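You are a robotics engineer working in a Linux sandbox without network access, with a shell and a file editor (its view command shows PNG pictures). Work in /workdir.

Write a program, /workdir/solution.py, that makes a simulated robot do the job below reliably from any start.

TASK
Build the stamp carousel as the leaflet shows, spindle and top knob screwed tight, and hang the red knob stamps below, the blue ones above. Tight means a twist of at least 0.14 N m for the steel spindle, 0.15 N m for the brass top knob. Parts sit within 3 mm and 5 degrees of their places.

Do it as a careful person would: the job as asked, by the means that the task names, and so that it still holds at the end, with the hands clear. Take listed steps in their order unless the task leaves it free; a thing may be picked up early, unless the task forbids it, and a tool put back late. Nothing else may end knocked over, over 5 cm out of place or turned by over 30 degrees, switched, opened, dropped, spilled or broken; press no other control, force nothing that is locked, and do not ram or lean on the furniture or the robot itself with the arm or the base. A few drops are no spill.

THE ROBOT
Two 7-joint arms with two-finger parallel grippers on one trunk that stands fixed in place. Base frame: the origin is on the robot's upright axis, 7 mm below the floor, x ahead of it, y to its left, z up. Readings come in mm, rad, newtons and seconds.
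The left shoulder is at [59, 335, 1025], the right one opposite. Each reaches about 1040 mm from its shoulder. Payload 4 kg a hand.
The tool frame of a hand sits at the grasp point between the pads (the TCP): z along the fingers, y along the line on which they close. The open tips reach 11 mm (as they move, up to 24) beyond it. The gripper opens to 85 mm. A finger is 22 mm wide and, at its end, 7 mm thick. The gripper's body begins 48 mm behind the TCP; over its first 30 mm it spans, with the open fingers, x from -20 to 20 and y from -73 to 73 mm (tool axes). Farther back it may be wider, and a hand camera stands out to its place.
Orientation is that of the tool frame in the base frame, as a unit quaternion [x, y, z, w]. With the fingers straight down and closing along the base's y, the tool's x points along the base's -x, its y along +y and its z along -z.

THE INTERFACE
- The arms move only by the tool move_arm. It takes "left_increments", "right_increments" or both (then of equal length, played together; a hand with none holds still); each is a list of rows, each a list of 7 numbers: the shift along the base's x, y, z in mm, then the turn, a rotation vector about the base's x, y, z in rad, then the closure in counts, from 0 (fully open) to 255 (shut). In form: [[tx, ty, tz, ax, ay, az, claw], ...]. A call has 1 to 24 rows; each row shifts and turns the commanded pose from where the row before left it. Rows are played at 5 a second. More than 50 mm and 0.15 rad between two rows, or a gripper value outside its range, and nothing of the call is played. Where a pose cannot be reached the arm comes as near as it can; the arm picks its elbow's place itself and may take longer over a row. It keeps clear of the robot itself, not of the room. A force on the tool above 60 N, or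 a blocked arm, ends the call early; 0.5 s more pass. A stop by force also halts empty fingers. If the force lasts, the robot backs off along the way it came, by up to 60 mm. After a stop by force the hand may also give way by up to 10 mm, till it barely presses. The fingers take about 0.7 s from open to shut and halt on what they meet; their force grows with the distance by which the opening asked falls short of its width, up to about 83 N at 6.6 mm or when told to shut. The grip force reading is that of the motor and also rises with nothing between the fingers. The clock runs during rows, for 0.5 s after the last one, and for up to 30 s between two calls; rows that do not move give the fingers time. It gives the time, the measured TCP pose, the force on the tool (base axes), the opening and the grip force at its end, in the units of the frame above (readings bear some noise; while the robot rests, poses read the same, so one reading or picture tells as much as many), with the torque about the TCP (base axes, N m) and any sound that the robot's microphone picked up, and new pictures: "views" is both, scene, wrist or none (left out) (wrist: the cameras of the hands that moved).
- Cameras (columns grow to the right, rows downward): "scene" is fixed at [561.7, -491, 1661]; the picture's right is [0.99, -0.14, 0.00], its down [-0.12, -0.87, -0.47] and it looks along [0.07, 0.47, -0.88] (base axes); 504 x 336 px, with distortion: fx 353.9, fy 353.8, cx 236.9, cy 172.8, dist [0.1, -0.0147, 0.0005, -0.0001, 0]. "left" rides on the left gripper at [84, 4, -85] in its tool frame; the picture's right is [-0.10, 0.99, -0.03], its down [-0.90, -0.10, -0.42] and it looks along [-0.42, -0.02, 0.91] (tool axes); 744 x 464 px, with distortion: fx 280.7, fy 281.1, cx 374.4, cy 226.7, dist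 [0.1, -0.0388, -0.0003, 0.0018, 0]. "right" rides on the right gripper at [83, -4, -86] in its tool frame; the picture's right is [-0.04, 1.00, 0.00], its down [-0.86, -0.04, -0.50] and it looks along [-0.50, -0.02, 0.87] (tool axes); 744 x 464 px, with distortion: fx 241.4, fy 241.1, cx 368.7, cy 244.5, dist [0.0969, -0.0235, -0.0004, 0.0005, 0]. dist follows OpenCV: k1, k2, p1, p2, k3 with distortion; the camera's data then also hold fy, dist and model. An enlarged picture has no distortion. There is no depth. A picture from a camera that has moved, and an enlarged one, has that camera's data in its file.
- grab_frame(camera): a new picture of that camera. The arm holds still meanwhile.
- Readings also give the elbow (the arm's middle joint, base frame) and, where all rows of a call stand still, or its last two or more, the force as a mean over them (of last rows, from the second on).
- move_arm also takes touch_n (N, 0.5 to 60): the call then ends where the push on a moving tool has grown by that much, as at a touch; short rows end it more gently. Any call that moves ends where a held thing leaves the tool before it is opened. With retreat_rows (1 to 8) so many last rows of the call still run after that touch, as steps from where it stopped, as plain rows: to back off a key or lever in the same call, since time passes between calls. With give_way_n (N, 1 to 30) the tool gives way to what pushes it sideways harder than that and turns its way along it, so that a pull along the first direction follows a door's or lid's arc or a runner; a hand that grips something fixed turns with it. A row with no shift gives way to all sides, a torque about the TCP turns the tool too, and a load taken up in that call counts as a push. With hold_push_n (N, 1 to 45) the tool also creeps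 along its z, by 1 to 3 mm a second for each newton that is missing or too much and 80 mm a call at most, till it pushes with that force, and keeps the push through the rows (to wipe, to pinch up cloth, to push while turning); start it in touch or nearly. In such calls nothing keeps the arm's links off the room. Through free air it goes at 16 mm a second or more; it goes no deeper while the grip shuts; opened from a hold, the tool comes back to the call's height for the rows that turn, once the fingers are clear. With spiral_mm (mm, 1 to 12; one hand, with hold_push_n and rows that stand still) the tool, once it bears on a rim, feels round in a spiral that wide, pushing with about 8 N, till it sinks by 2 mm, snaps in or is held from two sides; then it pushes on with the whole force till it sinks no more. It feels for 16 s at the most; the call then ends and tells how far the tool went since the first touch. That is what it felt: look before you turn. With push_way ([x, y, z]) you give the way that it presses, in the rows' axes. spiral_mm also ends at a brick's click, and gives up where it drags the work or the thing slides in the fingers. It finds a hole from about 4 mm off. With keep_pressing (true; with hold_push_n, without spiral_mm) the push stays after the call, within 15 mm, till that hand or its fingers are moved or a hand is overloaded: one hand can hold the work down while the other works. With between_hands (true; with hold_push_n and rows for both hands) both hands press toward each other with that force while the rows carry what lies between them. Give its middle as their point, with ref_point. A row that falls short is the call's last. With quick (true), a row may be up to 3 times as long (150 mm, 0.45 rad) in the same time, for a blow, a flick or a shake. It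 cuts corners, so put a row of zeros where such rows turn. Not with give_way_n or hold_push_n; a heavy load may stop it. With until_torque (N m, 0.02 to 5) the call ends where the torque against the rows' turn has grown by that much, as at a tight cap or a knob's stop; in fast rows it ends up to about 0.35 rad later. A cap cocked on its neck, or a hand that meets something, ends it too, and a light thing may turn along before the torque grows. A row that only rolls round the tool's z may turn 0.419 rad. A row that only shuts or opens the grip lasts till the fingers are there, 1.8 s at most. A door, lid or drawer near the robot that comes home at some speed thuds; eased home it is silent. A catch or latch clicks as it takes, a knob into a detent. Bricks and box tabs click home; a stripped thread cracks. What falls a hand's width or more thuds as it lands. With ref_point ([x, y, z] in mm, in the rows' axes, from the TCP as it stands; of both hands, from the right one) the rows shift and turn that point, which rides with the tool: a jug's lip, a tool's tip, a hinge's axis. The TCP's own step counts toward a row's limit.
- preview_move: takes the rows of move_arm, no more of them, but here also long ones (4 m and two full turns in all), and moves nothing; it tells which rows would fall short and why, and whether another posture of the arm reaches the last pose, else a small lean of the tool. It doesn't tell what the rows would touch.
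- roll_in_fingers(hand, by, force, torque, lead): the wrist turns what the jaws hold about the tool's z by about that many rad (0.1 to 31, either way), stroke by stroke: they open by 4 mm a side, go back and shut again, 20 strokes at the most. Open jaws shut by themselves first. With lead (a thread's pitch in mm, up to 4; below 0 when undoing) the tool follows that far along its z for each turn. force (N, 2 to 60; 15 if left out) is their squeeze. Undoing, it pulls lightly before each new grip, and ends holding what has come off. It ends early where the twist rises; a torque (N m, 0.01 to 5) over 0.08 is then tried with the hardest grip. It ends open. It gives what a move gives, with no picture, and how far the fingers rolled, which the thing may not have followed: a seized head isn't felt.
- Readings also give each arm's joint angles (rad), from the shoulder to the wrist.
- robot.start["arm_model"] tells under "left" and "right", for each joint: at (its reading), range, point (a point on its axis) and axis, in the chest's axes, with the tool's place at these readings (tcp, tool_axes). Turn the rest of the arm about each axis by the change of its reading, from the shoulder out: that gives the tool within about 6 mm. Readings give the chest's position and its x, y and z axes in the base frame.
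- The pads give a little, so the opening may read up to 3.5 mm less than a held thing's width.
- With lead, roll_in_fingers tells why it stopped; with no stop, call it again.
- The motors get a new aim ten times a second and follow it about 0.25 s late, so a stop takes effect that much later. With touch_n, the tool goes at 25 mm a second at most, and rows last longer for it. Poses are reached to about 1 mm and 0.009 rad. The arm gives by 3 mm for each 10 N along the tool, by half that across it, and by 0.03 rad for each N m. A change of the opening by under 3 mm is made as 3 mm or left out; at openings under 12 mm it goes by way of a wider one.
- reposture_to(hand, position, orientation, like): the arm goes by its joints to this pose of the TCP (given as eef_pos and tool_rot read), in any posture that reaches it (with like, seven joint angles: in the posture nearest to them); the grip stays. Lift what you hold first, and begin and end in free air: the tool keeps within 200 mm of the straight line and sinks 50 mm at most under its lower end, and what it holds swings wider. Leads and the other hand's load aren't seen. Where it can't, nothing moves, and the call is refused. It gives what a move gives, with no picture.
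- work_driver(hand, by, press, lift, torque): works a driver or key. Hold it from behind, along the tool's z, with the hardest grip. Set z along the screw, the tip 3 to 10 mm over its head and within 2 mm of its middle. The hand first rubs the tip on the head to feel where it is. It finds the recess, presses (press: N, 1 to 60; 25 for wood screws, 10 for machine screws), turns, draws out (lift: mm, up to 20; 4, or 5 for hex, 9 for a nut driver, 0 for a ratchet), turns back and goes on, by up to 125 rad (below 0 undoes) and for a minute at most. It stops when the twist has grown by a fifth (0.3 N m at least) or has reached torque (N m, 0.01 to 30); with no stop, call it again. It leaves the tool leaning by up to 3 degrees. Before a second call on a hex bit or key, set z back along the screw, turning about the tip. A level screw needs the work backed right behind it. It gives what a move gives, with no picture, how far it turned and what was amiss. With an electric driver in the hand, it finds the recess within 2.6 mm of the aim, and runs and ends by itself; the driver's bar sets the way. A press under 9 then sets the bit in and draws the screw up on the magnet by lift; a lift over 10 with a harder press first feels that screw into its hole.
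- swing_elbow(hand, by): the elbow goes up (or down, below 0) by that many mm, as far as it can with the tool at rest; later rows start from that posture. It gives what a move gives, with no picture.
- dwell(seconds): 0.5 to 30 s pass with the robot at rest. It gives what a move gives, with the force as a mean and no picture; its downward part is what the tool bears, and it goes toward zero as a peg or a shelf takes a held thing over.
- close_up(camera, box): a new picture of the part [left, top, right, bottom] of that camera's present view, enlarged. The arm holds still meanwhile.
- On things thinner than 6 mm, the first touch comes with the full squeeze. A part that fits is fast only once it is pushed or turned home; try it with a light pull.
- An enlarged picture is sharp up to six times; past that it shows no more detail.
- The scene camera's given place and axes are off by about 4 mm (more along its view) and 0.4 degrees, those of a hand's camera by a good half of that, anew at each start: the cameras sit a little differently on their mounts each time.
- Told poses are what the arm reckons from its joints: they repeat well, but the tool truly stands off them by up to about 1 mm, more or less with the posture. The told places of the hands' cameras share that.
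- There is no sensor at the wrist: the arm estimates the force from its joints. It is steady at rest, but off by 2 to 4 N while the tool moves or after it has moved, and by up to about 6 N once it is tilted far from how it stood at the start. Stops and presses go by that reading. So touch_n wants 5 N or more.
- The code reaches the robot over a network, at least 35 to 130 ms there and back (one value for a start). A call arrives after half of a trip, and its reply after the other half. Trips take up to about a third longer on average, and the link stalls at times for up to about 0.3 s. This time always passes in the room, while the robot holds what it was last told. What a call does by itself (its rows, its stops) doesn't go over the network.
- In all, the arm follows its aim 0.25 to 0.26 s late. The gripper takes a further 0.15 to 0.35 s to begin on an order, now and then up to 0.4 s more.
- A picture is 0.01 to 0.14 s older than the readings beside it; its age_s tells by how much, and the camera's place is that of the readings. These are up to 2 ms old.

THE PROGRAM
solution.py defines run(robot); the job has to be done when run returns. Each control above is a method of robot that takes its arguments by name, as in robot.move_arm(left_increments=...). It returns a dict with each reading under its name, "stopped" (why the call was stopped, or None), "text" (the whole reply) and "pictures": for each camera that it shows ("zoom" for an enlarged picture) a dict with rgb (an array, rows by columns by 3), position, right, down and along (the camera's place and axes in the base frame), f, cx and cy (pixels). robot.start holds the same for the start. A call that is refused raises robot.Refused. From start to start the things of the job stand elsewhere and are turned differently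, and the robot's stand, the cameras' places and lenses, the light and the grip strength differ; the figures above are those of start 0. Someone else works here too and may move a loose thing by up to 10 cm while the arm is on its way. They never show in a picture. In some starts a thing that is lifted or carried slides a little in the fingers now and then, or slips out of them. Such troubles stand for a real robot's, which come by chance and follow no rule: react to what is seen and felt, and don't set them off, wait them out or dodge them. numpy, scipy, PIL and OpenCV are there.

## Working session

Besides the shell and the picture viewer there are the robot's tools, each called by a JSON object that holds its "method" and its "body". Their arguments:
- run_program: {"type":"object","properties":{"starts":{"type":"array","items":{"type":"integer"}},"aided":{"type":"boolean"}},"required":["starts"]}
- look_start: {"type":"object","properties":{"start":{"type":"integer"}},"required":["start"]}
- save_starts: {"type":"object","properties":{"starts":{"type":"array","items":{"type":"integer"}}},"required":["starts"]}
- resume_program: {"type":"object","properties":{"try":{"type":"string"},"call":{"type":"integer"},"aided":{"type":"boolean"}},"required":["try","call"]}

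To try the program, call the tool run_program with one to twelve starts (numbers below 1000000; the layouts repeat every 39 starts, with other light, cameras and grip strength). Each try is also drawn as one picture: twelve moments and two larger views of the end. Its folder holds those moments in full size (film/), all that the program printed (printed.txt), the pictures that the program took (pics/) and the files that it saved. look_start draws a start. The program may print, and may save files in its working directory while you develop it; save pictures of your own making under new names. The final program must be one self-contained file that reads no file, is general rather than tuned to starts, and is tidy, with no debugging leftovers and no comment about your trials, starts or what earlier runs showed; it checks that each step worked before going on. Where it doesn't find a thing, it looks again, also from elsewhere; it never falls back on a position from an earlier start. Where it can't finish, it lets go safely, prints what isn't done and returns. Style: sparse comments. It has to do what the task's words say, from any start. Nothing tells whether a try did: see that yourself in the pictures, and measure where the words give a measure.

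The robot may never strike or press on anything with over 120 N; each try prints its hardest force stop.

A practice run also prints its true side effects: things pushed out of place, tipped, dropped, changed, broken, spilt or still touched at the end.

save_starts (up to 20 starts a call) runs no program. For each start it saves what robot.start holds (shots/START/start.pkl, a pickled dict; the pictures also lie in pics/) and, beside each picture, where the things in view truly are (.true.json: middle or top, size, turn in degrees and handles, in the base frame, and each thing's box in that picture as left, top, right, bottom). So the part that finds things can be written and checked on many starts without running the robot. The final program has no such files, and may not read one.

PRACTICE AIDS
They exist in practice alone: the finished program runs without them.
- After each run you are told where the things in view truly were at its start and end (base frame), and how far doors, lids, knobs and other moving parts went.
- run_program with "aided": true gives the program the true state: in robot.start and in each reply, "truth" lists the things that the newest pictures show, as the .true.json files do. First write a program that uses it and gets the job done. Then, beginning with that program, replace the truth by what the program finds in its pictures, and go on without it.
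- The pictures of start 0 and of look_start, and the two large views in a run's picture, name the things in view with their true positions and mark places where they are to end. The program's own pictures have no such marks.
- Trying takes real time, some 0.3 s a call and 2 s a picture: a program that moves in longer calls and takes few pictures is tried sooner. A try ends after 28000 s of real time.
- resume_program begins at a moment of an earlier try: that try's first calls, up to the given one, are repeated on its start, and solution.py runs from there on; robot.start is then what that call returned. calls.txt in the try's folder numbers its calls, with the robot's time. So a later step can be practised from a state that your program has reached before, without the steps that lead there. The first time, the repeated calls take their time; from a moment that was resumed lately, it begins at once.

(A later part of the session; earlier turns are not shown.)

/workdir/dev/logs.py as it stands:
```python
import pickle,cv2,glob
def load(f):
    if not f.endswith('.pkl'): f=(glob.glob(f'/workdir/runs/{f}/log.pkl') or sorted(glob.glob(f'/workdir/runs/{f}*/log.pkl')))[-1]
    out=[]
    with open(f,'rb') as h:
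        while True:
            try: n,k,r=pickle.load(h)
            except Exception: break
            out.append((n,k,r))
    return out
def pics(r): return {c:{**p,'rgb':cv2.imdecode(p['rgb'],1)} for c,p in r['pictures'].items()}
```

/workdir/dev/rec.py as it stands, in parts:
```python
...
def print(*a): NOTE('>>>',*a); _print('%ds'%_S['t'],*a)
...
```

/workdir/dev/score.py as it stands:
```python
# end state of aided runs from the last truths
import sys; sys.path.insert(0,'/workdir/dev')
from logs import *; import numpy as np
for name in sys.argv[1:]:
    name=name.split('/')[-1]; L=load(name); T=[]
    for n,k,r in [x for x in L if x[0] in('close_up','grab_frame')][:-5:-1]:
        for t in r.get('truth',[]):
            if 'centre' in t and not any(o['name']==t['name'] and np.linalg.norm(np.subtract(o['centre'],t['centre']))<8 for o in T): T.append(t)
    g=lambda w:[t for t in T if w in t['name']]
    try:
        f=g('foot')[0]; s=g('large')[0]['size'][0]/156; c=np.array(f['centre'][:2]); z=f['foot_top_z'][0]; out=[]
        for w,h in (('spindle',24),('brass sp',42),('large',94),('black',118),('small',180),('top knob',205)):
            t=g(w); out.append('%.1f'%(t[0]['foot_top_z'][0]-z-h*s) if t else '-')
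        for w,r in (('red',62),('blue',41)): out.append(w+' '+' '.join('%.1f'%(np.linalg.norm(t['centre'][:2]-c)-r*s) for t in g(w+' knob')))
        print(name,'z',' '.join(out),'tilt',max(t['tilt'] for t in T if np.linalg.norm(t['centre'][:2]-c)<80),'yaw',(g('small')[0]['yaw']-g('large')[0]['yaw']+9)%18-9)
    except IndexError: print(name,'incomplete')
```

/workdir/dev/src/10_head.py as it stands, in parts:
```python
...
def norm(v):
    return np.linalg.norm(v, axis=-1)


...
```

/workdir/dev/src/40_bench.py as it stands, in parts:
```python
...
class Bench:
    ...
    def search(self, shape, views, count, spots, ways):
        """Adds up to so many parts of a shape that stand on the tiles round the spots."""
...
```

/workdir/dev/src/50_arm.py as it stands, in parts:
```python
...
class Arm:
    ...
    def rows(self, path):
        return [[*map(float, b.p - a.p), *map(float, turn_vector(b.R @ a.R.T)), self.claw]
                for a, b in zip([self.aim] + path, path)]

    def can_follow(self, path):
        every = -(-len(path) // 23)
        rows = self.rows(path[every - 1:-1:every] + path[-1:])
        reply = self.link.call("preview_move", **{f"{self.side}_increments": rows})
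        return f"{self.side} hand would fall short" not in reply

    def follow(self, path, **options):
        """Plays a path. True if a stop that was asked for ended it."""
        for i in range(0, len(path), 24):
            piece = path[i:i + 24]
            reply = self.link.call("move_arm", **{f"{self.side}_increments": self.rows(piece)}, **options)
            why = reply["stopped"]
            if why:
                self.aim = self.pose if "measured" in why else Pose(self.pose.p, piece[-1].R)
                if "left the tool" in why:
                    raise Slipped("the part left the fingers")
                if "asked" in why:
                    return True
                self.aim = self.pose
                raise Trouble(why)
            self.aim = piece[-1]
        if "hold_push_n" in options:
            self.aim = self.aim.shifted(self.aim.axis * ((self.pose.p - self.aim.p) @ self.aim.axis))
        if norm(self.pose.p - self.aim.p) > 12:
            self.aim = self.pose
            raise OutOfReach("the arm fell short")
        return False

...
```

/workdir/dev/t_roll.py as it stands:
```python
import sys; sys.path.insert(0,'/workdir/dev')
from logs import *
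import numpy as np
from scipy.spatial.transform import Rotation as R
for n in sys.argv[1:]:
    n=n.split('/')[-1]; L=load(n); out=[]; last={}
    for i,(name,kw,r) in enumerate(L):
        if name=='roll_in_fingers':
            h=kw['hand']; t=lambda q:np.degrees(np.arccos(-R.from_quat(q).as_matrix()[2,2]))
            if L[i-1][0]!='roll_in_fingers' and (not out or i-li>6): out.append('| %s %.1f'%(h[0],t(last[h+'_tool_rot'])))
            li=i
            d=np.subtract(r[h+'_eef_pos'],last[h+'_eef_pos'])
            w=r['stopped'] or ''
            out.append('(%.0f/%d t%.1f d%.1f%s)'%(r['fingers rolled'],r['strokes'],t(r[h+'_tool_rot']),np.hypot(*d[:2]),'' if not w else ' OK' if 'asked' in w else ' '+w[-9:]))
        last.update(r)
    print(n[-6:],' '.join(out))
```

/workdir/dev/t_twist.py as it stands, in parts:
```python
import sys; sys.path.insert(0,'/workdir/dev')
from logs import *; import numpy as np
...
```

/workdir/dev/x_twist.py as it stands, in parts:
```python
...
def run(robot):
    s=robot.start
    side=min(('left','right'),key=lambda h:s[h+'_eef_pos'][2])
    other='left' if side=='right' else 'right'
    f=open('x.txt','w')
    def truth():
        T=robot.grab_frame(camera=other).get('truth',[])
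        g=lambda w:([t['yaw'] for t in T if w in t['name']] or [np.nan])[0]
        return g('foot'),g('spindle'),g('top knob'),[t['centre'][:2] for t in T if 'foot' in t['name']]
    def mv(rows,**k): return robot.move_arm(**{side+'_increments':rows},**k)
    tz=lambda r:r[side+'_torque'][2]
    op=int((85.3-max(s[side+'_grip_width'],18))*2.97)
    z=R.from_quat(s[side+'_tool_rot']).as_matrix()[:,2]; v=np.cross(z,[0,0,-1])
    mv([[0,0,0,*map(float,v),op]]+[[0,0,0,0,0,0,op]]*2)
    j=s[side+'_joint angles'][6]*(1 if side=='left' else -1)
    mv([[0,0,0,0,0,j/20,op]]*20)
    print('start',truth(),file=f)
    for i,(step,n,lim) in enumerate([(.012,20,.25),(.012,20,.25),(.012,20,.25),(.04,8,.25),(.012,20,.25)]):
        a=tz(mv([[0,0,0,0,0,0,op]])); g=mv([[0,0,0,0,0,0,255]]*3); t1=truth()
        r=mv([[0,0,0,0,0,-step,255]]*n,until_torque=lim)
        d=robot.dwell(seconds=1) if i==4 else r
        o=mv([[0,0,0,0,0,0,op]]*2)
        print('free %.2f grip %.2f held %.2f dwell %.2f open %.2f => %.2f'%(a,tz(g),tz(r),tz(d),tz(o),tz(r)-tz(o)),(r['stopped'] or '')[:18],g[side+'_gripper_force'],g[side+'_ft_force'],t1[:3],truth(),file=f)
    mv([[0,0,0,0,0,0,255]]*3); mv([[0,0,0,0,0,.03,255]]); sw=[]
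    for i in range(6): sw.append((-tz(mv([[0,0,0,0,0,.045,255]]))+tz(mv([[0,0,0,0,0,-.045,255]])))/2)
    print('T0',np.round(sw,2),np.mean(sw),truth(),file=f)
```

{"method": "run_program", "body": {"starts": [119,120,121,36,22,26], "aided": true}}

```text
start 119: the program ran to its end; ended at 904 s after 405 calls; force stops 0; side effects: none; picture: runs/028_start119/film.png
truly, at the start (base frame, mm): iron carousel foot middle [518.0, 64.0, 763.0], turned -101.0 degrees; brass spacer tube middle [431.0, 154.0, 771.0], turned 65.0 degrees; large slotted wheel middle [597.0, 294.0, 758.0], turned 35.0 degrees; red knob stamp middle [544.0, -342.0, 769.0], turned -79.0 degrees; red knob stamp middle [458.0, -244.0, 776.0], turned 19.0 degrees; red knob stamp middle [363.0, -109.0, 772.0], turned 60.0 degrees; red knob stamp middle [620.0, 9.0, 776.0], turned -156.0 degrees; red knob stamp middle [399.0, 72.0, 776.0], turned 29.0 degrees; black spacer tube middle [696.0, 39.0, 768.0], turned 85.0 degrees; small slotted wheel middle [416.0, 331.0, 758.0], turned 121.0 degrees; blue knob stamp middle [648.0, -160.0, 776.0], turned -104.0 degrees; blue knob stamp middle [532.0, 165.0, 776.0], turned -4.0 degrees; blue knob stamp middle [397.0, -293.0, 769.0], turned 85.0 degrees; blue knob stamp middle [360.0, -31.0, 769.0], turned 36.0 degrees; steel spindle middle [655.0, 164.0, 837.0], turned 104.0 degrees; brass top knob middle [370.0, 199.0, 751.0], turned 112.0 degrees
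truly, at the end (base frame, mm): iron carousel foot middle [518.0, 64.0, 763.0], turned -110.0 degrees; brass spacer tube middle [518.0, 64.0, 811.0], turned 79.0 degrees; large slotted wheel middle [518.0, 64.0, 847.0], turned 125.0 degrees; red knob stamp middle [461.0, 48.0, 826.0], turned -18.0 degrees; red knob stamp middle [516.0, 6.0, 826.0], turned 34.0 degrees; red knob stamp middle [485.0, 113.0, 826.0], turned 138.0 degrees; red knob stamp middle [573.0, 45.0, 826.0], turned -161.0 degrees; red knob stamp middle [554.0, 111.0, 826.0], turned -24.0 degrees; black spacer tube middle [518.0, 64.0, 888.0], turned 7.0 degrees; small slotted wheel middle [518.0, 64.0, 929.0], turned 106.0 degrees; blue knob stamp middle [648.0, -160.0, 776.0], turned -104.0 degrees; blue knob stamp middle [532.0, 165.0, 776.0], turned -4.0 degrees; blue knob stamp middle [397.0, -293.0, 769.0], turned 85.0 degrees; blue knob stamp middle [360.0, -31.0, 769.0], turned 36.0 degrees; steel spindle middle [518.0, 64.0, 860.0], turned 116.0 degrees; brass top knob middle [22.0, 229.0, 58.0], turned -125.0 degrees
630s Setback: the black tube did not go on.
703s Setback: the part left the fingers.
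901s Stopped: no knob was found.
901s Not done: the knob is not on; 4 of the blue stamps are not in place.

start 120: the program ran to its end; ended at 1116 s after 490 calls; force stops 0; side effects: none; picture: runs/028_start120/film.png
truly, at the start (base frame, mm): iron carousel foot middle [448.0, 55.0, 760.0], turned -46.0 degrees; brass spacer tube middle [384.0, 195.0, 767.0], turned -110.0 degrees; large slotted wheel middle [569.0, 276.0, 754.0], turned 42.0 degrees; red knob stamp middle [478.0, -273.0, 773.0], turned 166.0 degrees; red knob stamp middle [550.0, -171.0, 773.0], turned 160.0 degrees; red knob stamp middle [339.0, -226.0, 768.0], turned 57.0 degrees; red knob stamp middle [386.0, -113.0, 773.0], turned -129.0 degrees; red knob stamp middle [610.0, -194.0, 773.0], turned 68.0 degrees; black spacer tube middle [573.0, 13.0, 772.0], turned 94.0 degrees; small slotted wheel middle [390.0, 297.0, 754.0], turned -7.0 degrees; blue knob stamp middle [386.0, -336.0, 765.0], turned 125.0 degrees; blue knob stamp middle [588.0, 70.0, 773.0], turned 25.0 degrees; blue knob stamp middle [466.0, -125.0, 773.0], turned 26.0 degrees; blue knob stamp middle [654.0, 1.0, 773.0], turned 74.0 degrees; steel spindle middle [639.0, 139.0, 833.0], turned 25.0 degrees; brass top knob middle [615.0, -90.0, 755.0], turned -131.0 degrees
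truly, at the end (base frame, mm): iron carousel foot middle [447.0, 56.0, 760.0], turned -46.0 degrees; brass spacer tube middle [447.0, 56.0, 807.0], turned 0.0 degrees; large slotted wheel middle [447.0, 56.0, 843.0], turned 118.0 degrees; red knob stamp middle [390.0, 47.0, 822.0], turned 101.0 degrees; red knob stamp middle [500.0, 30.0, 822.0], turned 148.0 degrees; red knob stamp middle [419.0, 108.0, 822.0], turned 38.0 degrees; red knob stamp middle [488.0, 98.0, 822.0], turned -144.0 degrees; red knob stamp middle [439.0, -2.0, 822.0], turned 89.0 degrees; black spacer tube middle [448.0, 56.0, 884.0], turned 130.0 degrees; small slotted wheel middle [448.0, 55.0, 925.0], turned -26.0 degrees; blue knob stamp middle [431.0, 21.0, 904.0], turned 160.0 degrees; blue knob stamp middle [465.0, 90.0, 904.0], turned -46.0 degrees; blue knob stamp middle [482.0, 38.0, 904.0], turned 135.0 degrees; blue knob stamp middle [413.0, 73.0, 904.0], turned 77.0 degrees; steel spindle middle [447.0, 56.0, 856.0], turned 62.0 degrees; brass top knob middle [447.0, 56.0, 950.0], turned -41.0 degrees
1115s The carousel is built and all stamps hang on it.

start 121: the program ran to its end; ended at 1156 s after 497 calls; force stops 0; side effects: none; picture: runs/028_start121/film.png
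truly, at the start (base frame, mm): iron carousel foot middle [354.0, -82.0, 758.0], turned 7.0 degrees; brass spacer tube middle [458.0, 52.0, 765.0], turned -95.0 degrees; large slotted wheel middle [550.0, 212.0, 752.0], turned -5.0 degrees; red knob stamp middle [387.0, 92.0, 771.0], turned -144.0 degrees; red knob stamp middle [304.0, -377.0, 771.0], turned 98.0 degrees; red knob stamp middle [481.0, -416.0, 763.0], turned 120.0 degrees; red knob stamp middle [552.0, -73.0, 771.0], turned 88.0 degrees; red knob stamp middle [438.0, -243.0, 771.0], turned 76.0 degrees; black spacer tube middle [366.0, -204.0, 770.0], turned 17.0 degrees; small slotted wheel middle [380.0, 218.0, 752.0], turned -7.0 degrees; blue knob stamp middle [605.0, -68.0, 771.0], turned -16.0 degrees; blue knob stamp middle [556.0, -329.0, 771.0], turned 72.0 degrees; blue knob stamp middle [394.0, -362.0, 771.0], turned -63.0 degrees; blue knob stamp middle [475.0, -111.0, 771.0], turned 43.0 degrees; steel spindle middle [578.0, 39.0, 833.0], turned -93.0 degrees; brass top knob middle [311.0, 296.0, 745.0], turned -57.0 degrees
truly, at the end (base frame, mm): iron carousel foot middle [354.0, -81.0, 758.0], turned 6.0 degrees; brass spacer tube middle [354.0, -81.0, 806.0], turned -81.0 degrees; large slotted wheel middle [354.0, -81.0, 843.0], turned -55.0 degrees; red knob stamp middle [355.0, -21.0, 821.0], turned -143.0 degrees; red knob stamp middle [411.0, -64.0, 821.0], turned 99.0 degrees; red knob stamp middle [319.0, -130.0, 821.0], turned -173.0 degrees; red knob stamp middle [389.0, -130.0, 821.0], turned 33.0 degrees; red knob stamp middle [297.0, -62.0, 821.0], turned 121.0 degrees; black spacer tube middle [354.0, -81.0, 885.0], turned -15.0 degrees; small slotted wheel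 middle [354.0, -81.0, 926.0], turned -37.0 degrees; blue knob stamp middle [386.0, -105.0, 905.0], turned 83.0 degrees; blue knob stamp middle [331.0, -113.0, 905.0], turned 110.0 degrees; blue knob stamp middle [322.0, -56.0, 905.0], turned 49.0 degrees; blue knob stamp middle [379.0, -50.0, 905.0], turned 81.0 degrees; steel spindle middle [354.0, -81.0, 856.0], turned -116.0 degrees; brass top knob middle [354.0, -81.0, 952.0], turned -80.0 degrees
585s Setback: the red stamp is not where it was.
1156s The carousel is built and all stamps hang on it.

start 36: the program ran to its end; ended at 1428 s after 657 calls; force stops 0; side effects: none; picture: runs/028_start36/film.png
truly, at the start (base frame, mm): iron carousel foot middle [447.0, 11.0, 774.0], turned 176.0 degrees; brass spacer tube middle [314.0, 207.0, 781.0], turned 1.0 degrees; large slotted wheel middle [476.0, 314.0, 768.0], turned -85.0 degrees; red knob stamp middle [347.0, -85.0, 787.0], turned 104.0 degrees; red knob stamp middle [348.0, -170.0, 787.0], turned -44.0 degrees; red knob stamp middle [409.0, -323.0, 787.0], turned 157.0 degrees; red knob stamp middle [274.0, 18.0, 782.0], turned 92.0 degrees; red knob stamp middle [485.0, -83.0, 787.0], turned 69.0 degrees; black spacer tube middle [316.0, 136.0, 786.0], turned 87.0 degrees; small slotted wheel middle [337.0, 310.0, 768.0], turned -42.0 degrees; blue knob stamp middle [513.0, -318.0, 787.0], turned 171.0 degrees; blue knob stamp middle [537.0, -120.0, 787.0], turned -92.0 degrees; blue knob stamp middle [303.0, -99.0, 787.0], turned -48.0 degrees; blue knob stamp middle [659.0, -173.0, 762.0], turned 69.0 degrees; steel spindle middle [530.0, 109.0, 847.0], turned -122.0 degrees; brass top knob middle [304.0, 95.0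, 769.0], turned -54.0 degrees
truly, at the end (base frame, mm): iron carousel foot middle [447.0, 12.0, 774.0], turned 175.0 degrees; brass spacer tube middle [448.0, 11.0, 821.0], turned 105.0 degrees; large slotted wheel middle [448.0, 12.0, 857.0], turned -115.0 degrees; red knob stamp middle [423.0, -40.0, 836.0], turned 50.0 degrees; red knob stamp middle [491.0, -27.0, 836.0], turned -11.0 degrees; red knob stamp middle [390.0, 19.0, 836.0], turned 149.0 degrees; red knob stamp middle [436.0, 69.0, 836.0], turned -136.0 degrees; red knob stamp middle [498.0, 40.0, 836.0], turned 128.0 degrees; black spacer tube middle [448.0, 12.0, 897.0], turned 85.0 degrees; small slotted wheel middle [448.0, 12.0, 938.0], turned -78.0 degrees; blue knob stamp middle [485.0, 20.0, 917.0], turned 154.0 degrees; blue knob stamp middle [455.0, -26.0, 917.0], turned -35.0 degrees; blue knob stamp middle [410.0, 4.0, 917.0], turned -111.0 degrees; blue knob stamp middle [440.0, 49.0, 917.0], turned 46.0 degrees; steel spindle middle [447.0, 12.0, 870.0], turned 132.0 degrees; brass top knob middle [447.0, 12.0, 962.0], turned -129.0 degrees
425s Setback: the large wheel is not on the carousel.
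1053s Setback: the part left the fingers.
1198s Setback: the blue stamp is not where it was.
1428s The carousel is built and all stamps hang on it.

start 22: the program ran to its end; ended at 1057 s after 481 calls; force stops 0; side effects: none; picture: runs/028_start22/film.png
truly, at the start (base frame, mm): iron carousel foot middle [384.0, 42.0, 760.0], turned -160.0 degrees; brass spacer tube middle [425.0, 203.0, 768.0], turned 54.0 degrees; large slotted wheel middle [448.0, 409.0, 754.0], turned -87.0 degrees; red knob stamp middle [490.0, 211.0, 774.0], turned -3.0 degrees; red knob stamp middle [299.0, -58.0, 769.0], turned -97.0 degrees; red knob stamp middle [456.0, -153.0, 774.0], turned -138.0 degrees; red knob stamp middle [588.0, 46.0, 774.0], turned -31.0 degrees; red knob stamp middle [600.0, -175.0, 774.0], turned -142.0 degrees; black spacer tube middle [511.0, 255.0, 773.0], turned -56.0 degrees; small slotted wheel middle [608.0, 368.0, 754.0], turned -25.0 degrees; blue knob stamp middle [555.0, -249.0, 774.0], turned -91.0 degrees; blue knob stamp middle [528.0, -200.0, 774.0], turned -135.0 degrees; blue knob stamp middle [307.0, -253.0, 774.0], turned -172.0 degrees; blue knob stamp middle [411.0, -263.0, 774.0], turned -100.0 degrees; steel spindle middle [595.0, 169.0, 836.0], turned 149.0 degrees; brass top knob middle [377.0, 214.0, 755.0], turned 175.0 degrees
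truly, at the end (base frame, mm): iron carousel foot middle [384.0, 42.0, 760.0], turned -170.0 degrees; brass spacer tube middle [383.0, 42.0, 809.0], turned 44.0 degrees; large slotted wheel middle [384.0, 43.0, 846.0], turned -157.0 degrees; red knob stamp middle [415.0, 94.0, 824.0], turned -34.0 degrees; red knob stamp middle [443.0, 29.0, 824.0], turned -169.0 degrees; red knob stamp middle [329.0, 19.0, 824.0], turned -115.0 degrees; red knob stamp middle [344.0, 87.0, 824.0], turned -65.0 degrees; red knob stamp middle [390.0, -17.0, 824.0], turned -31.0 degrees; black spacer tube middle [384.0, 43.0, 888.0], turned -110.0 degrees; small slotted wheel middle [384.0, 43.0, 930.0], turned -84.0 degrees; blue knob stamp middle [345.0, 39.0, 908.0], turned -116.0 degrees; blue knob stamp middle [388.0, 3.0, 908.0], turned -70.0 degrees; blue knob stamp middle [423.0, 46.0, 908.0], turned 148.0 degrees; blue knob stamp middle [379.0, 82.0, 908.0], turned -49.0 degrees; steel spindle middle [384.0, 42.0, 859.0], turned -78.0 degrees; brass top knob middle [384.0, 42.0, 956.0], turned -36.0 degrees
1056s The carousel is built and all stamps hang on it.

start 26: the program ran to its end; ended at 1081 s after 479 calls; force stops 0; side effects: none; picture: runs/028_start26/film.png
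truly, at the start (base frame, mm): iron carousel foot middle [526.0, -42.0, 762.0], turned -104.0 degrees; brass spacer tube middle [625.0, -230.0, 770.0], turned -3.0 degrees; large slotted wheel middle [648.0, 259.0, 756.0], turned -65.0 degrees; red knob stamp middle [533.0, -279.0, 775.0], turned 62.0 degrees; red knob stamp middle [384.0, -75.0, 775.0], turned 69.0 degrees; red knob stamp middle [464.0, -330.0, 775.0], turned 54.0 degrees; red knob stamp middle [541.0, -345.0, 775.0], turned 67.0 degrees; red knob stamp middle [370.0, 12.0, 775.0], turned -16.0 degrees; black spacer tube middle [618.0, -100.0, 775.0], turned 166.0 degrees; small slotted wheel middle [417.0, 226.0, 756.0], turned -10.0 degrees; blue knob stamp middle [666.0, -18.0, 775.0], turned 176.0 degrees; blue knob stamp middle [596.0, 79.0, 775.0], turned 10.0 degrees; blue knob stamp middle [421.0, -359.0, 775.0], turned 43.0 degrees; blue knob stamp middle [402.0, -207.0, 775.0], turned 129.0 degrees; steel spindle middle [651.0, 94.0, 838.0], turned 40.0 degrees; brass top knob middle [460.0, 75.0, 757.0], turned 144.0 degrees
truly, at the end (base frame, mm): iron carousel foot middle [526.0, -42.0, 762.0], turned -105.0 degrees; brass spacer tube middle [526.0, -42.0, 811.0], turned -79.0 degrees; large slotted wheel middle [526.0, -42.0, 848.0], turned -73.0 degrees; red knob stamp middle [587.0, -42.0, 826.0], turned 76.0 degrees; red knob stamp middle [478.0, -5.0, 826.0], turned 2.0 degrees; red knob stamp middle [544.0, -100.0, 826.0], turned 101.0 degrees; red knob stamp middle [477.0, -77.0, 826.0], turned 118.0 degrees; red knob stamp middle [546.0, 15.0, 826.0], turned -21.0 degrees; black spacer tube middle [526.0, -42.0, 891.0], turned -91.0 degrees; small slotted wheel middle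 [526.0, -42.0, 933.0], turned -2.0 degrees; blue knob stamp middle [525.0, -82.0, 911.0], turned -126.0 degrees; blue knob stamp middle [527.0, -2.0, 911.0], turned -8.0 degrees; blue knob stamp middle [486.0, -41.0, 911.0], turned 27.0 degrees; blue knob stamp middle [566.0, -43.0, 911.0], turned 81.0 degrees; steel spindle middle [526.0, -42.0, 862.0], turned -98.0 degrees; brass top knob middle [526.0, -42.0, 959.0], turned -23.0 degrees
1080s The carousel is built and all stamps hang on it.
```

```bash
cd /workdir && for d in runs/028_*; do echo == $d; grep -E "wring|roll .*(rose|slip)" $d/notes.txt | sed -E 's/^[0-9]+ [0-9]+s +//; s/roll .*\(foot/ROLL (foot/; s/\(foot (\S+) sp (\S+) knob (\S+).*/\1,\2,\3/; s/wring //' | tr '\n' ';'; echo; grep -E "shove|move over" $d/notes.txt | cut -c1-150 | head; done; python3 dev/t_roll.py runs/028_* 2>/dev/null; python3 dev/score.py runs/028_*
```

```text
== runs/028_start119
ROLL -101,232,213;0.34 -105,226,217;0.31 -110,226,222;
== runs/028_start120
ROLL -46,119,275;0.13 -46,118,275;0.2 -46,118,275;0.09 -46,118,275;0.13 -46,117,275;0.1 -46,117,275;0.13 -46,117,275;ROLL -46,116,14;0.41 -46,108,5;0.52 -46,108,5;
== runs/028_start121
ROLL 7,237,296;0.05 7,237,296;0.08 7,237,296;0.05 7,237,296;0.05 7,237,296;0.05 7,237,296;0.05 7,237,296;ROLL 7,238,283;0.42 7,237,273;0.4 6,238,274;
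== runs/028_start22
ROLL -160,106,335;0.23 -160,95,335;0.34 -161,93,336;ROLL -161,93,146;0.21 -161,93,135;0.69 -170,92,134;
== runs/028_start26
ROLL -104,6,248;0.08 -105,7,249;0.07 -105,7,249;0.05 -105,7,249;0.08 -105,7,249;0.16 -105,7,249;0.09 -105,7,249;ROLL -105,10,85;0.35 -105,7,82;0.54 -105,7,82;
== runs/028_start36
ROLL 175,318,131;0.11 175,318,131;0.03 175,318,131;0.11 175,318,131;0.11 175,318,131;0.1 175,318,131;0.14 175,318,131;ROLL 175,318,57;0.26 175,317,56;0.24 175,317,56;
439 1035s move over blue stamp 11.6 1.9
484 1144s move over blue stamp 12.6 1.6
507 1176s move over blue stamp 9.6 0.827
528 1209s move over blue stamp 10.0 -0.977
art119 | l 0.4 (9/4 t0.5 d1.1) (9/4 t0.2 d0.7) (9/4 t0.3 d0.7) (9/4 t0.2 d0.3) (8/5 t0.1 d0.5 OK)
art120 | l 0.1 (9/4 t0.6 d1.0) (9/4 t0.2 d0.4) (9/4 t0.6 d0.5) (9/4 t0.2 d0.4) (8/5 t0.4 d0.8 OK) | r 0.2 (9/4 t0.5 d0.3) (9/4 t0.4 d0.2) (9/4 t1.0 d0.7) (9/4 t0.4 d0.5) (8/5 t0.4 d0.5 OK)
art121 | l 0.3 (9/4 t0.4 d1.2) (9/4 t0.1 d0.5) (9/4 t0.4 d0.4) (9/4 t0.3 d0.6) (9/4 t0.3 d0.4) (3/5 t0.2 d0.5 OK) | l 0.3 (9/4 t0.8 d0.9) (9/4 t0.6 d0.3) (9/4 t0.5 d0.3) (9/4 t0.5 d0.6) (9/4 t0.7 d0.6) (0/2 t0.3 d0.6 OK)
tart22 | l 0.1 (9/4 t0.6 d1.7) (9/4 t0.5 d0.1) (9/4 t0.5 d0.9) (8/5 t0.4 d0.5 OK) | l 0.3 (9/4 t0.9 d1.2) (9/4 t0.8 d0.6) (9/4 t0.3 d0.3) (8/5 t0.5 d0.7 OK)
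tart26 | l 0.2 (9/4 t0.5 d1.5) (9/4 t0.8 d0.5) (9/4 t0.3 d0.2) (7/5 t0.6 d1.2 OK) | r 0.7 (9/4 t1.1 d0.1) (9/4 t0.5 d1.0) (9/4 t0.9 d0.7) (7/5 t0.9 d0.4 OK)
tart36 | l 0.2 (9/4 t0.5 d0.5) (9/4 t0.8 d0.2) (9/4 t0.2 d0.5) (9/4 t0.5 d0.3) (4/5 t0.1 d0.5 OK) | l 0.4 (9/4 t0.5 d0.8) (9/4 t0.3 d0.1) (9/4 t0.3 d0.1) (9/4 t0.7 d1.2) (4/4 t0.6 d0.8 OK)
028_start119 z 0.2 0.2 0.8 1.1 1.2 -904.5 red 0.4 -0.8 0.3 -0.6 0.4 blue 220.1 63.1 338.1 145.5 tilt 0 yaw -1.0
028_start120 z 0.4 0.4 0.4 0.8 0.4 0.8 red -0.7 0.6 0.6 0.3 0.1 blue -0.2 -0.2 0.7 -0.6 tilt 0 yaw 0.0
028_start121 z 0.8 0.3 0.0 0.8 0.8 0.6 red -0.0 -0.5 0.2 0.2 0.1 blue 0.3 -0.3 0.9 0.1 tilt 0 yaw 0.0
028_start22 z -0.4 0.1 0.4 0.0 -0.4 0.3 red 0.1 0.0 -0.8 -0.2 -1.1 blue -0.8 -0.7 -0.7 0.4 tilt 0 yaw 1.0
028_start26 z 0.5 -0.2 0.8 0.3 0.5 0.9 red 0.2 -0.2 -0.1 -0.6 -0.4 blue -0.2 -0.2 -0.2 -0.2 tilt 0 yaw -1.0
028_start36 z 0.5 0.7 1.0 0.6 0.5 1.1 red -0.8 0.8 -0.6 0.0 0.2 blue 0.5 0.5 -0.5 -0.7 tilt 0 yaw 1.0
```

```bash
cd /workdir && cat > dev/t_slip.py <<'EOF'
import sys,re; sys.path.insert(0,'/workdir/dev')
from logs import *; import numpy as np, os
for d in sys.argv[1:]:
    if not os.path.exists(d+'/notes.txt'): continue
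    N=open(d+'/notes.txt').read()
    if 'left the tool' not in N: continue
    L=load(d.split('/')[-1]); last={}
    z=float(re.search(r'survey \S+ \[\S+ \S+ (\S+)\]',N)[1])
    picks=[(int(m[1]),int(m[2]),m[3],np.array(m[4].split(),float)) for m in re.finditer(r'(\d+) (\d+)s pick (.*?) (?:left|right) \S+ \[(.*?)\]',N)]
    for i,(n,k,r) in enumerate(L):
        w=r.get('stopped') or ''
        if 'left the tool' in w and n=='move_arm':
            h='left' if 'left_increments' in k else 'right'; m=re.search(r'row (\d+)',w); row=int(m[1]) if m else len(k[h+'_increments']); rows=np.array(k[h+'_increments'])
            p=[p for p in picks if p[0]<i][-1]
            v=rows[max(row-3,0):row,:3].mean(0)*5
            print(d[5:].replace('start',''),p[2],'dt %ds'%(r['time_s']-p[1]),'call+%d row %d/%d'%(i-p[0],row,len(rows)),'h %.0f'%(r[h+'_eef_pos'][2]-z),'from pick %.0f'%np.linalg.norm((r[h+'_eef_pos']-p[3])[:2]),'v',v.round())
        last.update(r)
EOF
python3 dev/t_slip.py runs/01[3-9]_* runs/02[018]_*; grep -E "pick knob|left the tool|survey" runs/028_start119/notes.txt | cut -c1-120
```

```text
013_12 large wheel dt 6s call+3 row 4/4 h 63 from pick 7 v [ 0.  0. 42.]
014_14 brass tube dt 7s call+5 row 6/12 h 204 from pick 79 v [44. 97. 86.]
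014_14 red stamp dt 7s call+5 row 5/9 h 120 from pick 118 v [ 22. 178.  26.]
014_14 small wheel dt 6s call+3 row 4/4 h 64 from pick 6 v [ 0.  0. 42.]
014_14 blue stamp dt 9s call+5 row 11/14 h 201 from pick 206 v [-12. 169.  52.]
014_32 red stamp dt 8s call+5 row 7/14 h 185 from pick 133 v [-36. 186.   0.]
014_36 knob dt 8s call+5 row 5/14 h 177 from pick 53 v [  14. -113.   91.]
018_36 blue stamp dt 8s call+5 row 7/12 h 177 from pick 179 v [-45. 159.  67.]
018_5 blue stamp dt 9s call+5 row 7/15 h 194 from pick 98 v [ 51. 157.  16.]
019_20 large wheel dt 9s call+5 row 8/22 h 263 from pick 21 v [-44. -73.  56.]
019_20 red stamp dt 9s call+5 row 13/17 h 121 from pick 147 v [22. 68.  9.]
020_22 small wheel dt 10s call+5 row 11/19 h 265 from pick 170 v [-112. -163.    0.]
020_31 small wheel dt 8s call+5 row 4/18 h 186 from pick 3 v [  0.   0. 183.]
021_119 brass tube dt 6s call+3 row 4/4 h 89 from pick 6 v [ 0.  0. 42.]
021_119 large wheel dt 12s call+5 row 24/24 h 263 from pick 247 v [-23. -66.   0.]
021_119 red stamp dt 9s call+5 row 11/12 h 127 from pick 301 v [-6. 63.  7.]
021_119 blue stamp dt 9s call+7 row 5/5 h 80 from pick 0 v [  0.  -0. -14.]
021_125 black tube dt 8s call+5 row 4/13 h 155 from pick 62 v [-87. 118.  92.]
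021_127 blue stamp dt 8s call+5 row 9/20 h 222 from pick 161 v [ 54. 145.   0.]
028_119 knob dt 6s call+3 row 4/4 h 56 from pick 2 v [ 0.  0. 42.]
028_36 large wheel dt 8s call+5 row 4/17 h 163 from pick 8 v [  0.   0. 167.]
028_36 blue stamp dt 9s call+5 row 14/23 h 59 from pick 169 v [-68.   1.   1.]
32 52s survey 0.952 [538.0 70.0 746.6] [518.9 63.9 747.2] ([0.6 1.0 -0.8] [2.5 -1.8 1.0]) ()
326 697s pick knob left 0 [370.7 198.3 757.1] [-0.1 -0.3 -0.0] 0.768
329 703s      ! move_arm stopped in row 4 (left hand): the held thing left the tool; the comman
```

```bash
cd /workdir && wc -l dev/src/*.py && cat dev/mk.sh && cat dev/src/10_head.py dev/src/50_arm.py
```

```text
  122 dev/src/10_head.py
  233 dev/src/15_shapes.py
   95 dev/src/20_view.py
  161 dev/src/30_fit.py
  170 dev/src/40_bench.py
  225 dev/src/50_arm.py
  118 dev/src/60_plan.py
  748 dev/src/70_job.py
 1872 total
#!/bin/bash
cd /workdir
if [ "$1" = final ]; then cat dev/src/*.py | grep -v '# DEV$' > solution.py; else cat dev/src/*.py dev/rec.py > solution.py; fi
python3 -m py_compile solution.py && wc -l solution.py
"""Builds the stamp carousel in the leaflet's order and hangs the stamps on it.

Units: mm, rad, N. The parts are found by fitting their outlines to the hand cameras' pictures.
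"""
import contextlib
import copy
import functools
import itertools

import cv2
import numpy as np
from scipy.ndimage import gaussian_filter1d
from scipy.optimize import linear_sum_assignment
from scipy.spatial.transform import Rotation

X, Y, UP = np.eye(3)
DOWN = np.diag([-1.0, 1.0, -1.0])
MIRROR = np.array([1, -1, 1])
DEG = np.pi / 180


class GiveUp(Exception):
    """The job cannot be finished."""


class Trouble(Exception):
    """A step did not work and may be tried again."""


class Slipped(Trouble):
    """The held part has left the fingers."""


class Lost(Trouble):
    """The carousel is not seen where it stood."""


class OutOfReach(Trouble):
    """The arm cannot go that way."""


# ---------------------------------------------------------------- geometry

def norm(v):
    return np.linalg.norm(v, axis=-1)


def unit(v):
    return v / np.maximum(norm(v), 1e-9)[..., None]


def dot(a, b):
    return (a * b).sum(-1)


def wrap(angle, period=2 * np.pi):
    return (angle + period / 2) % period - period / 2


def heading(angle):
    return np.stack([np.cos(angle), np.sin(angle), np.zeros_like(angle, float)], -1)


def bearing(v):
    return np.arctan2(v[..., 1], v[..., 0])


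def turn(vector):
    return Rotation.from_rotvec(vector).as_matrix()


def turn_vector(matrix):
    return Rotation.from_matrix(matrix).as_rotvec()


def swing(a, b):
    """The shortest turn that takes the direction a to b."""
    across = np.cross(a, b)
    return unit(across + 1e-9 * X) * np.arctan2(norm(across), a @ b)


class Pose:
    def __init__(self, p, R=np.eye(3)):
        self.p, self.R = np.array(p, float), np.array(R, float)

    def __matmul__(self, other):
        return Pose(self.p + self.R @ other.p, self.R @ other.R)

    @property
    def axis(self):
        return self.R[:, 2]

    @property
    def tilt(self):
        return np.arccos(np.clip(self.R[2, 2], -1, 1))

    @property
    def yaw(self):
        return bearing(self.R[:, 0])

    def inverse(self):
        return Pose(-self.p @ self.R, self.R.T)

    def to_world(self, points):
        return points @ self.R.T + self.p

    def to_local(self, points):
        return (points - self.p) @ self.R

    def shifted(self, by):
        return Pose(self.p + by, self.R)

    def turned(self, vector, about=None):
        about = self.p if about is None else about
        R = turn(vector)
        return Pose(about + R @ (self.p - about), R @ self.R)


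def box(xs, ys, zs):
    return np.array(list(itertools.product(xs, ys, zs)), float)


# ---------------------------------------------------------------- arms

YAWS = np.arange(24) * np.pi / 12
NARROW, WIDE = 14.0, 85.3
EASY_JOINTS = [0.0, 0.5, -0.7, 1.5, 0.3, 1.4]


def tool_pose(p, yaw, lean=np.zeros(3)):
    return Pose(p, turn(lean) @ turn(yaw * UP) @ DOWN)


def yaw_and_lean(pose):
    lean = swing(-UP, pose.axis)
    return bearing(-(turn(-lean) @ pose.R)[:, 0]), lean


def line(a, b, step=40.0, spin=0, bow=np.zeros(3)):
    """Poses from a to b; spin adds whole turns about the upright, bow bends the way."""
    (yaw_a, lean_a), (yaw_b, lean_b) = yaw_and_lean(a), yaw_and_lean(b)
    yaw, lean = wrap(yaw_b - yaw_a) + 2 * np.pi * spin, lean_b - lean_a
    count = int(max(norm(b.p - a.p + np.pi * bow) / step, (abs(yaw) + norm(lean)) / 0.14)) + 1
    return [tool_pose(a.p + t * (b.p - a.p) + np.sin(np.pi * t) * bow, yaw_a + t * yaw, lean_a + t * lean)
            for t in np.arange(1, count + 1) / count]


class Link:
    """The robot with its newest readings."""

    def __init__(self, robot):
        self.robot, self.now = robot, dict(robot.start)

    def call(self, name, **arguments):
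        try:
            reply = getattr(self.robot, name)(**arguments)
        except self.robot.Refused as refusal:
            raise OutOfReach(f"{name} was refused: {refusal}") from None
        self.now.update(reply)
        return reply


class Arm:
    def __init__(self, link, side):
        self.link, self.side = link, side
        self.sign = 1 if side == "left" else -1
        model = link.now["arm_model"][side]
        joints = np.array(model["point"])
        self.shoulder = joints[1] + link.now["chest position"]
        self.upper, self.fore = norm(joints[3] - joints[1]), norm(joints[5] - joints[3])
        self.palm = norm(joints[5] - model["tcp"])
        self.resume()
        self.mount = np.zeros(6)
        self.held = self.hold = self.perch = None
        self.bracket = self.pose.inverse() @ camera_pose(link.now["pictures"][side])
        self.lens = View(link.now["pictures"][side], self)

    def reading(self, name):
        return np.array(self.link.now[f"{self.side}_{name}"], float)

    @property
    def pose(self):
        return Pose(self.reading("eef_pos"), Rotation.from_quat(self.reading("tool_rot")).as_matrix())

    @property
    def width(self):
        return float(self.reading("grip_width"))

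    @staticmethod
    def counts(width):
        return int(np.clip(round((85.3 - width) * 2.97), 0, 255))

    def hand(self, gap=None):
        return Hand(self.pose, gap or self.width, self.bracket)

    def posture(self, pose):
        """Stretch, wrist bend and wrist roll at a pose, with the elbow up and a little out."""
        out = pose.p - self.palm * pose.axis - self.shoulder
        stretch = norm(out)
        out = out / stretch
        along = min((self.upper ** 2 - self.fore ** 2 + stretch ** 2) / (2 * stretch), self.upper)
        side = unit(np.array([-out[1], out[0], 0.0]))
        raised = 0.94 * unit(UP - out * out[2]) + 0.34 * self.sign * side
        fore = unit((stretch - along) * out - np.sqrt(self.upper ** 2 - along ** 2) * raised)
        x, y, z = fore @ pose.R
        bend = np.arccos(np.clip(z, -1, 1)) * np.sign((fore - z * pose.axis) @ (out + 0.5 * UP))
        return stretch, bend, np.arctan2(-y, x)

    def strain(self, pose):
        """Zero in an easy posture, one at a joint's end or with the wrist at the trunk."""
        stretch, bend, roll = self.posture(pose)
        wrist = pose.p - self.palm * pose.axis
        return max(0.0, (stretch - 660) / 62, (320 - stretch) / 60, (0.7 - bend) / 0.45,
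                   (bend - 1.6) / 0.36, (abs(roll) - 2.0) / 0.7, (270 - wrist[0]) / 80)

    def eased(self, pose, least, most):
        """The pose, leant so that the arm's stretch stays within these bounds."""
        out, stretch = unit((pose.p - self.shoulder) * [1, 1, 0]), self.posture(pose)[0]
        return pose.turned((stretch - np.clip(stretch, least, most)) / 270 * np.cross(out, UP))

    def sweep(self, a, b, step=40.0, bow=np.zeros(3)):
        """The line from a to b that keeps the wrist's roll within its range."""
        def last_roll(spin):
            rolls = np.unwrap([self.posture(pose)[2] for pose in [a] + line(a, b, 40, spin)[::3] + [b]])
            rolls += 2 * np.pi * round((self.sign * self.reading("joint angles")[6] - rolls[0]) / (2 * np.pi))
            return abs(rolls[-1])
        return line(a, b, step, min((0, -1, 1), key=last_roll), bow)

    def rows(self, path):
        return [[*map(float, b.p - a.p), *map(float, turn_vector(b.R @ a.R.T)), self.claw]
                for a, b in zip([self.aim] + path, path)]

    def can_follow(self, path):
        every = -(-len(path) // 23)
        rows = self.rows(path[every - 1:-1:every] + path[-1:])
        reply = self.link.call("preview_move", **{f"{self.side}_increments": rows})
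        return f"{self.side} hand would fall short" not in reply

    def follow(self, path, **options):
        """Plays a path. True if a stop that was asked for ended it."""
        for i in range(0, len(path), 24):
            piece = path[i:i + 24]
            reply = self.link.call("move_arm", **{f"{self.side}_increments": self.rows(piece)}, **options)
            why = reply["stopped"]
            if why:
                self.aim = self.pose if "measured" in why else Pose(self.pose.p, piece[-1].R)
                if "left the tool" in why:
                    raise Slipped("the part left the fingers")
                if "asked" in why:
                    return True
                self.aim = self.pose
                raise Trouble(why)
            self.aim = piece[-1]
        if "hold_push_n" in options:
            self.aim = self.aim.shifted(self.aim.axis * ((self.pose.p - self.aim.p) @ self.aim.axis))
        if norm(self.pose.p - self.aim.p) > 12:
            self.aim = self.pose
            raise OutOfReach("the arm fell short")
        return False

    def go(self, pose, step=40.0, **options):
        return self.follow(line(self.aim, pose, step) + [pose], **options)

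    def shift(self, by, step=40.0, **options):
        return self.go(self.aim.shifted(by), step, **options)

    def sweep_to(self, pose):
        self.follow(self.sweep(self.aim, pose, 45) + [pose] * 2)

    def resume(self):
        """Takes up where a call that moves by itself has left the hand."""
        self.aim, self.claw = self.pose, self.counts(self.width)

    def reposture(self, pose, roll=0.0):
        """Goes to a pose by the joints, ending in an easy posture; the hand must be in free air."""
        reply = self.link.call("reposture_to", hand=self.side, position=pose.p.tolist(),
                               orientation=Rotation.from_matrix(pose.R).as_quat().tolist(),
                               like=[*EASY_JOINTS, float(roll)])
        self.aim = pose if norm(self.pose.p - pose.p) < 3 else self.pose
        if "left the tool" in (reply["stopped"] or ""):
            raise Slipped("the part left the fingers")

    def unwind(self):
        joints = self.reading("joint angles")
        if joints[1] < 0 or abs(joints[0]) > 1.7 or abs(joints[2]) > 1.8:
            NOTE("unwind", self.side, joints)  # DEV
            with contextlib.suppress(OutOfReach):
                self.reposture(self.aim, joints[6])
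            NOTE("unwound", self.reading("joint angles"))  # DEV

    def grip(self, width):
        self.claw = self.counts(width)
        self.follow([self.aim] * 2)

    def level(self):
        """Sets the open hand upright where it is, with the wrist's roll in the middle of its range."""
        yaw = yaw_and_lean(self.aim)[0] + self.sign * self.reading("joint angles")[6]
        self.sweep_to(tool_pose(self.aim.p, yaw))

    def run_down(self, squeeze):
        """Screws in what is between the fingers until it resists, or by the whole length of its thread."""
        for _ in range(6):
            reply = self.link.call("roll_in_fingers", hand=self.side, by=8.7, force=squeeze, torque=0.12, lead=1.0)
            self.resume()
            NOTE("  roll", reply.get("fingers rolled"), reply.get("strokes"), self.pose.p, self.width, reply["stopped"], YAWS_NOW(self))  # DEV
            self.level()
            if reply["stopped"]:
                return

    def wring(self):
        """One slow clockwise stroke with the hardest grip. Returns the twist that ceases as the fingers open."""
        start, claw = self.aim, self.claw
        self.grip(0)
        self.follow([start.turned(-angle * UP) for angle in np.linspace(0.02, 0.2, 10)])
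        twist, self.claw = self.reading("torque")[2], claw
        self.follow([self.aim] * 2)
        twist -= self.reading("torque")[2]
        NOTE("  wring", twist, YAWS_NOW(self))  # DEV
        self.go(start)
        return twist

    def look(self, points=None):
        """A picture from this hand's camera, enlarged round the points if some are given."""
        if points is not None:
            pixels = self.lens.moved_to(self.pose).project(points)
            size = np.array(self.lens.size, float)
            low, high = np.maximum(pixels.min(0), 0), np.minimum(pixels.max(0), size)
            part = max(((high - low) / size).max(), 1 / 6)
            if part < 0.85:
                corner = np.clip((low + high - part * size) / 2, 0, (1 - part) * size)
                frame = [int(v) for v in (*corner, *(corner + part * size))]
                return View(self.link.call("close_up", camera=self.side, box=frame)["pictures"]["zoom"], self)
        return View(self.link.call("grab_frame", camera=self.side)["pictures"][self.side], self)

    def viewpoint(self, position, points):
        """An easy pose at a position from which the camera shows the points."""
        hand, way = self.hand(NARROW), points.mean(0) - position

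        def cost(pose):
            view = self.lens.moved_to(pose, hand)
            aside = 1 - unit(points.mean(0) - view.pose.p) @ view.pose.axis
            return (4 * self.strain(pose) ** 2 + 3 * (1 - view.shows(points, 15).mean()) + aside
                    + 0.15 * abs(self.posture(pose)[2]) + 0.3 * (np.pi - pose.tilt))
        leans = [share * swing(-UP, unit(way)) - ahead * Y for share in (0, 0.3, 0.6) for ahead in (0, 0.2, 0.4)]
        return min((tool_pose(position, yaw, lean) for yaw in YAWS[::2] for lean in leans), key=cost)
```

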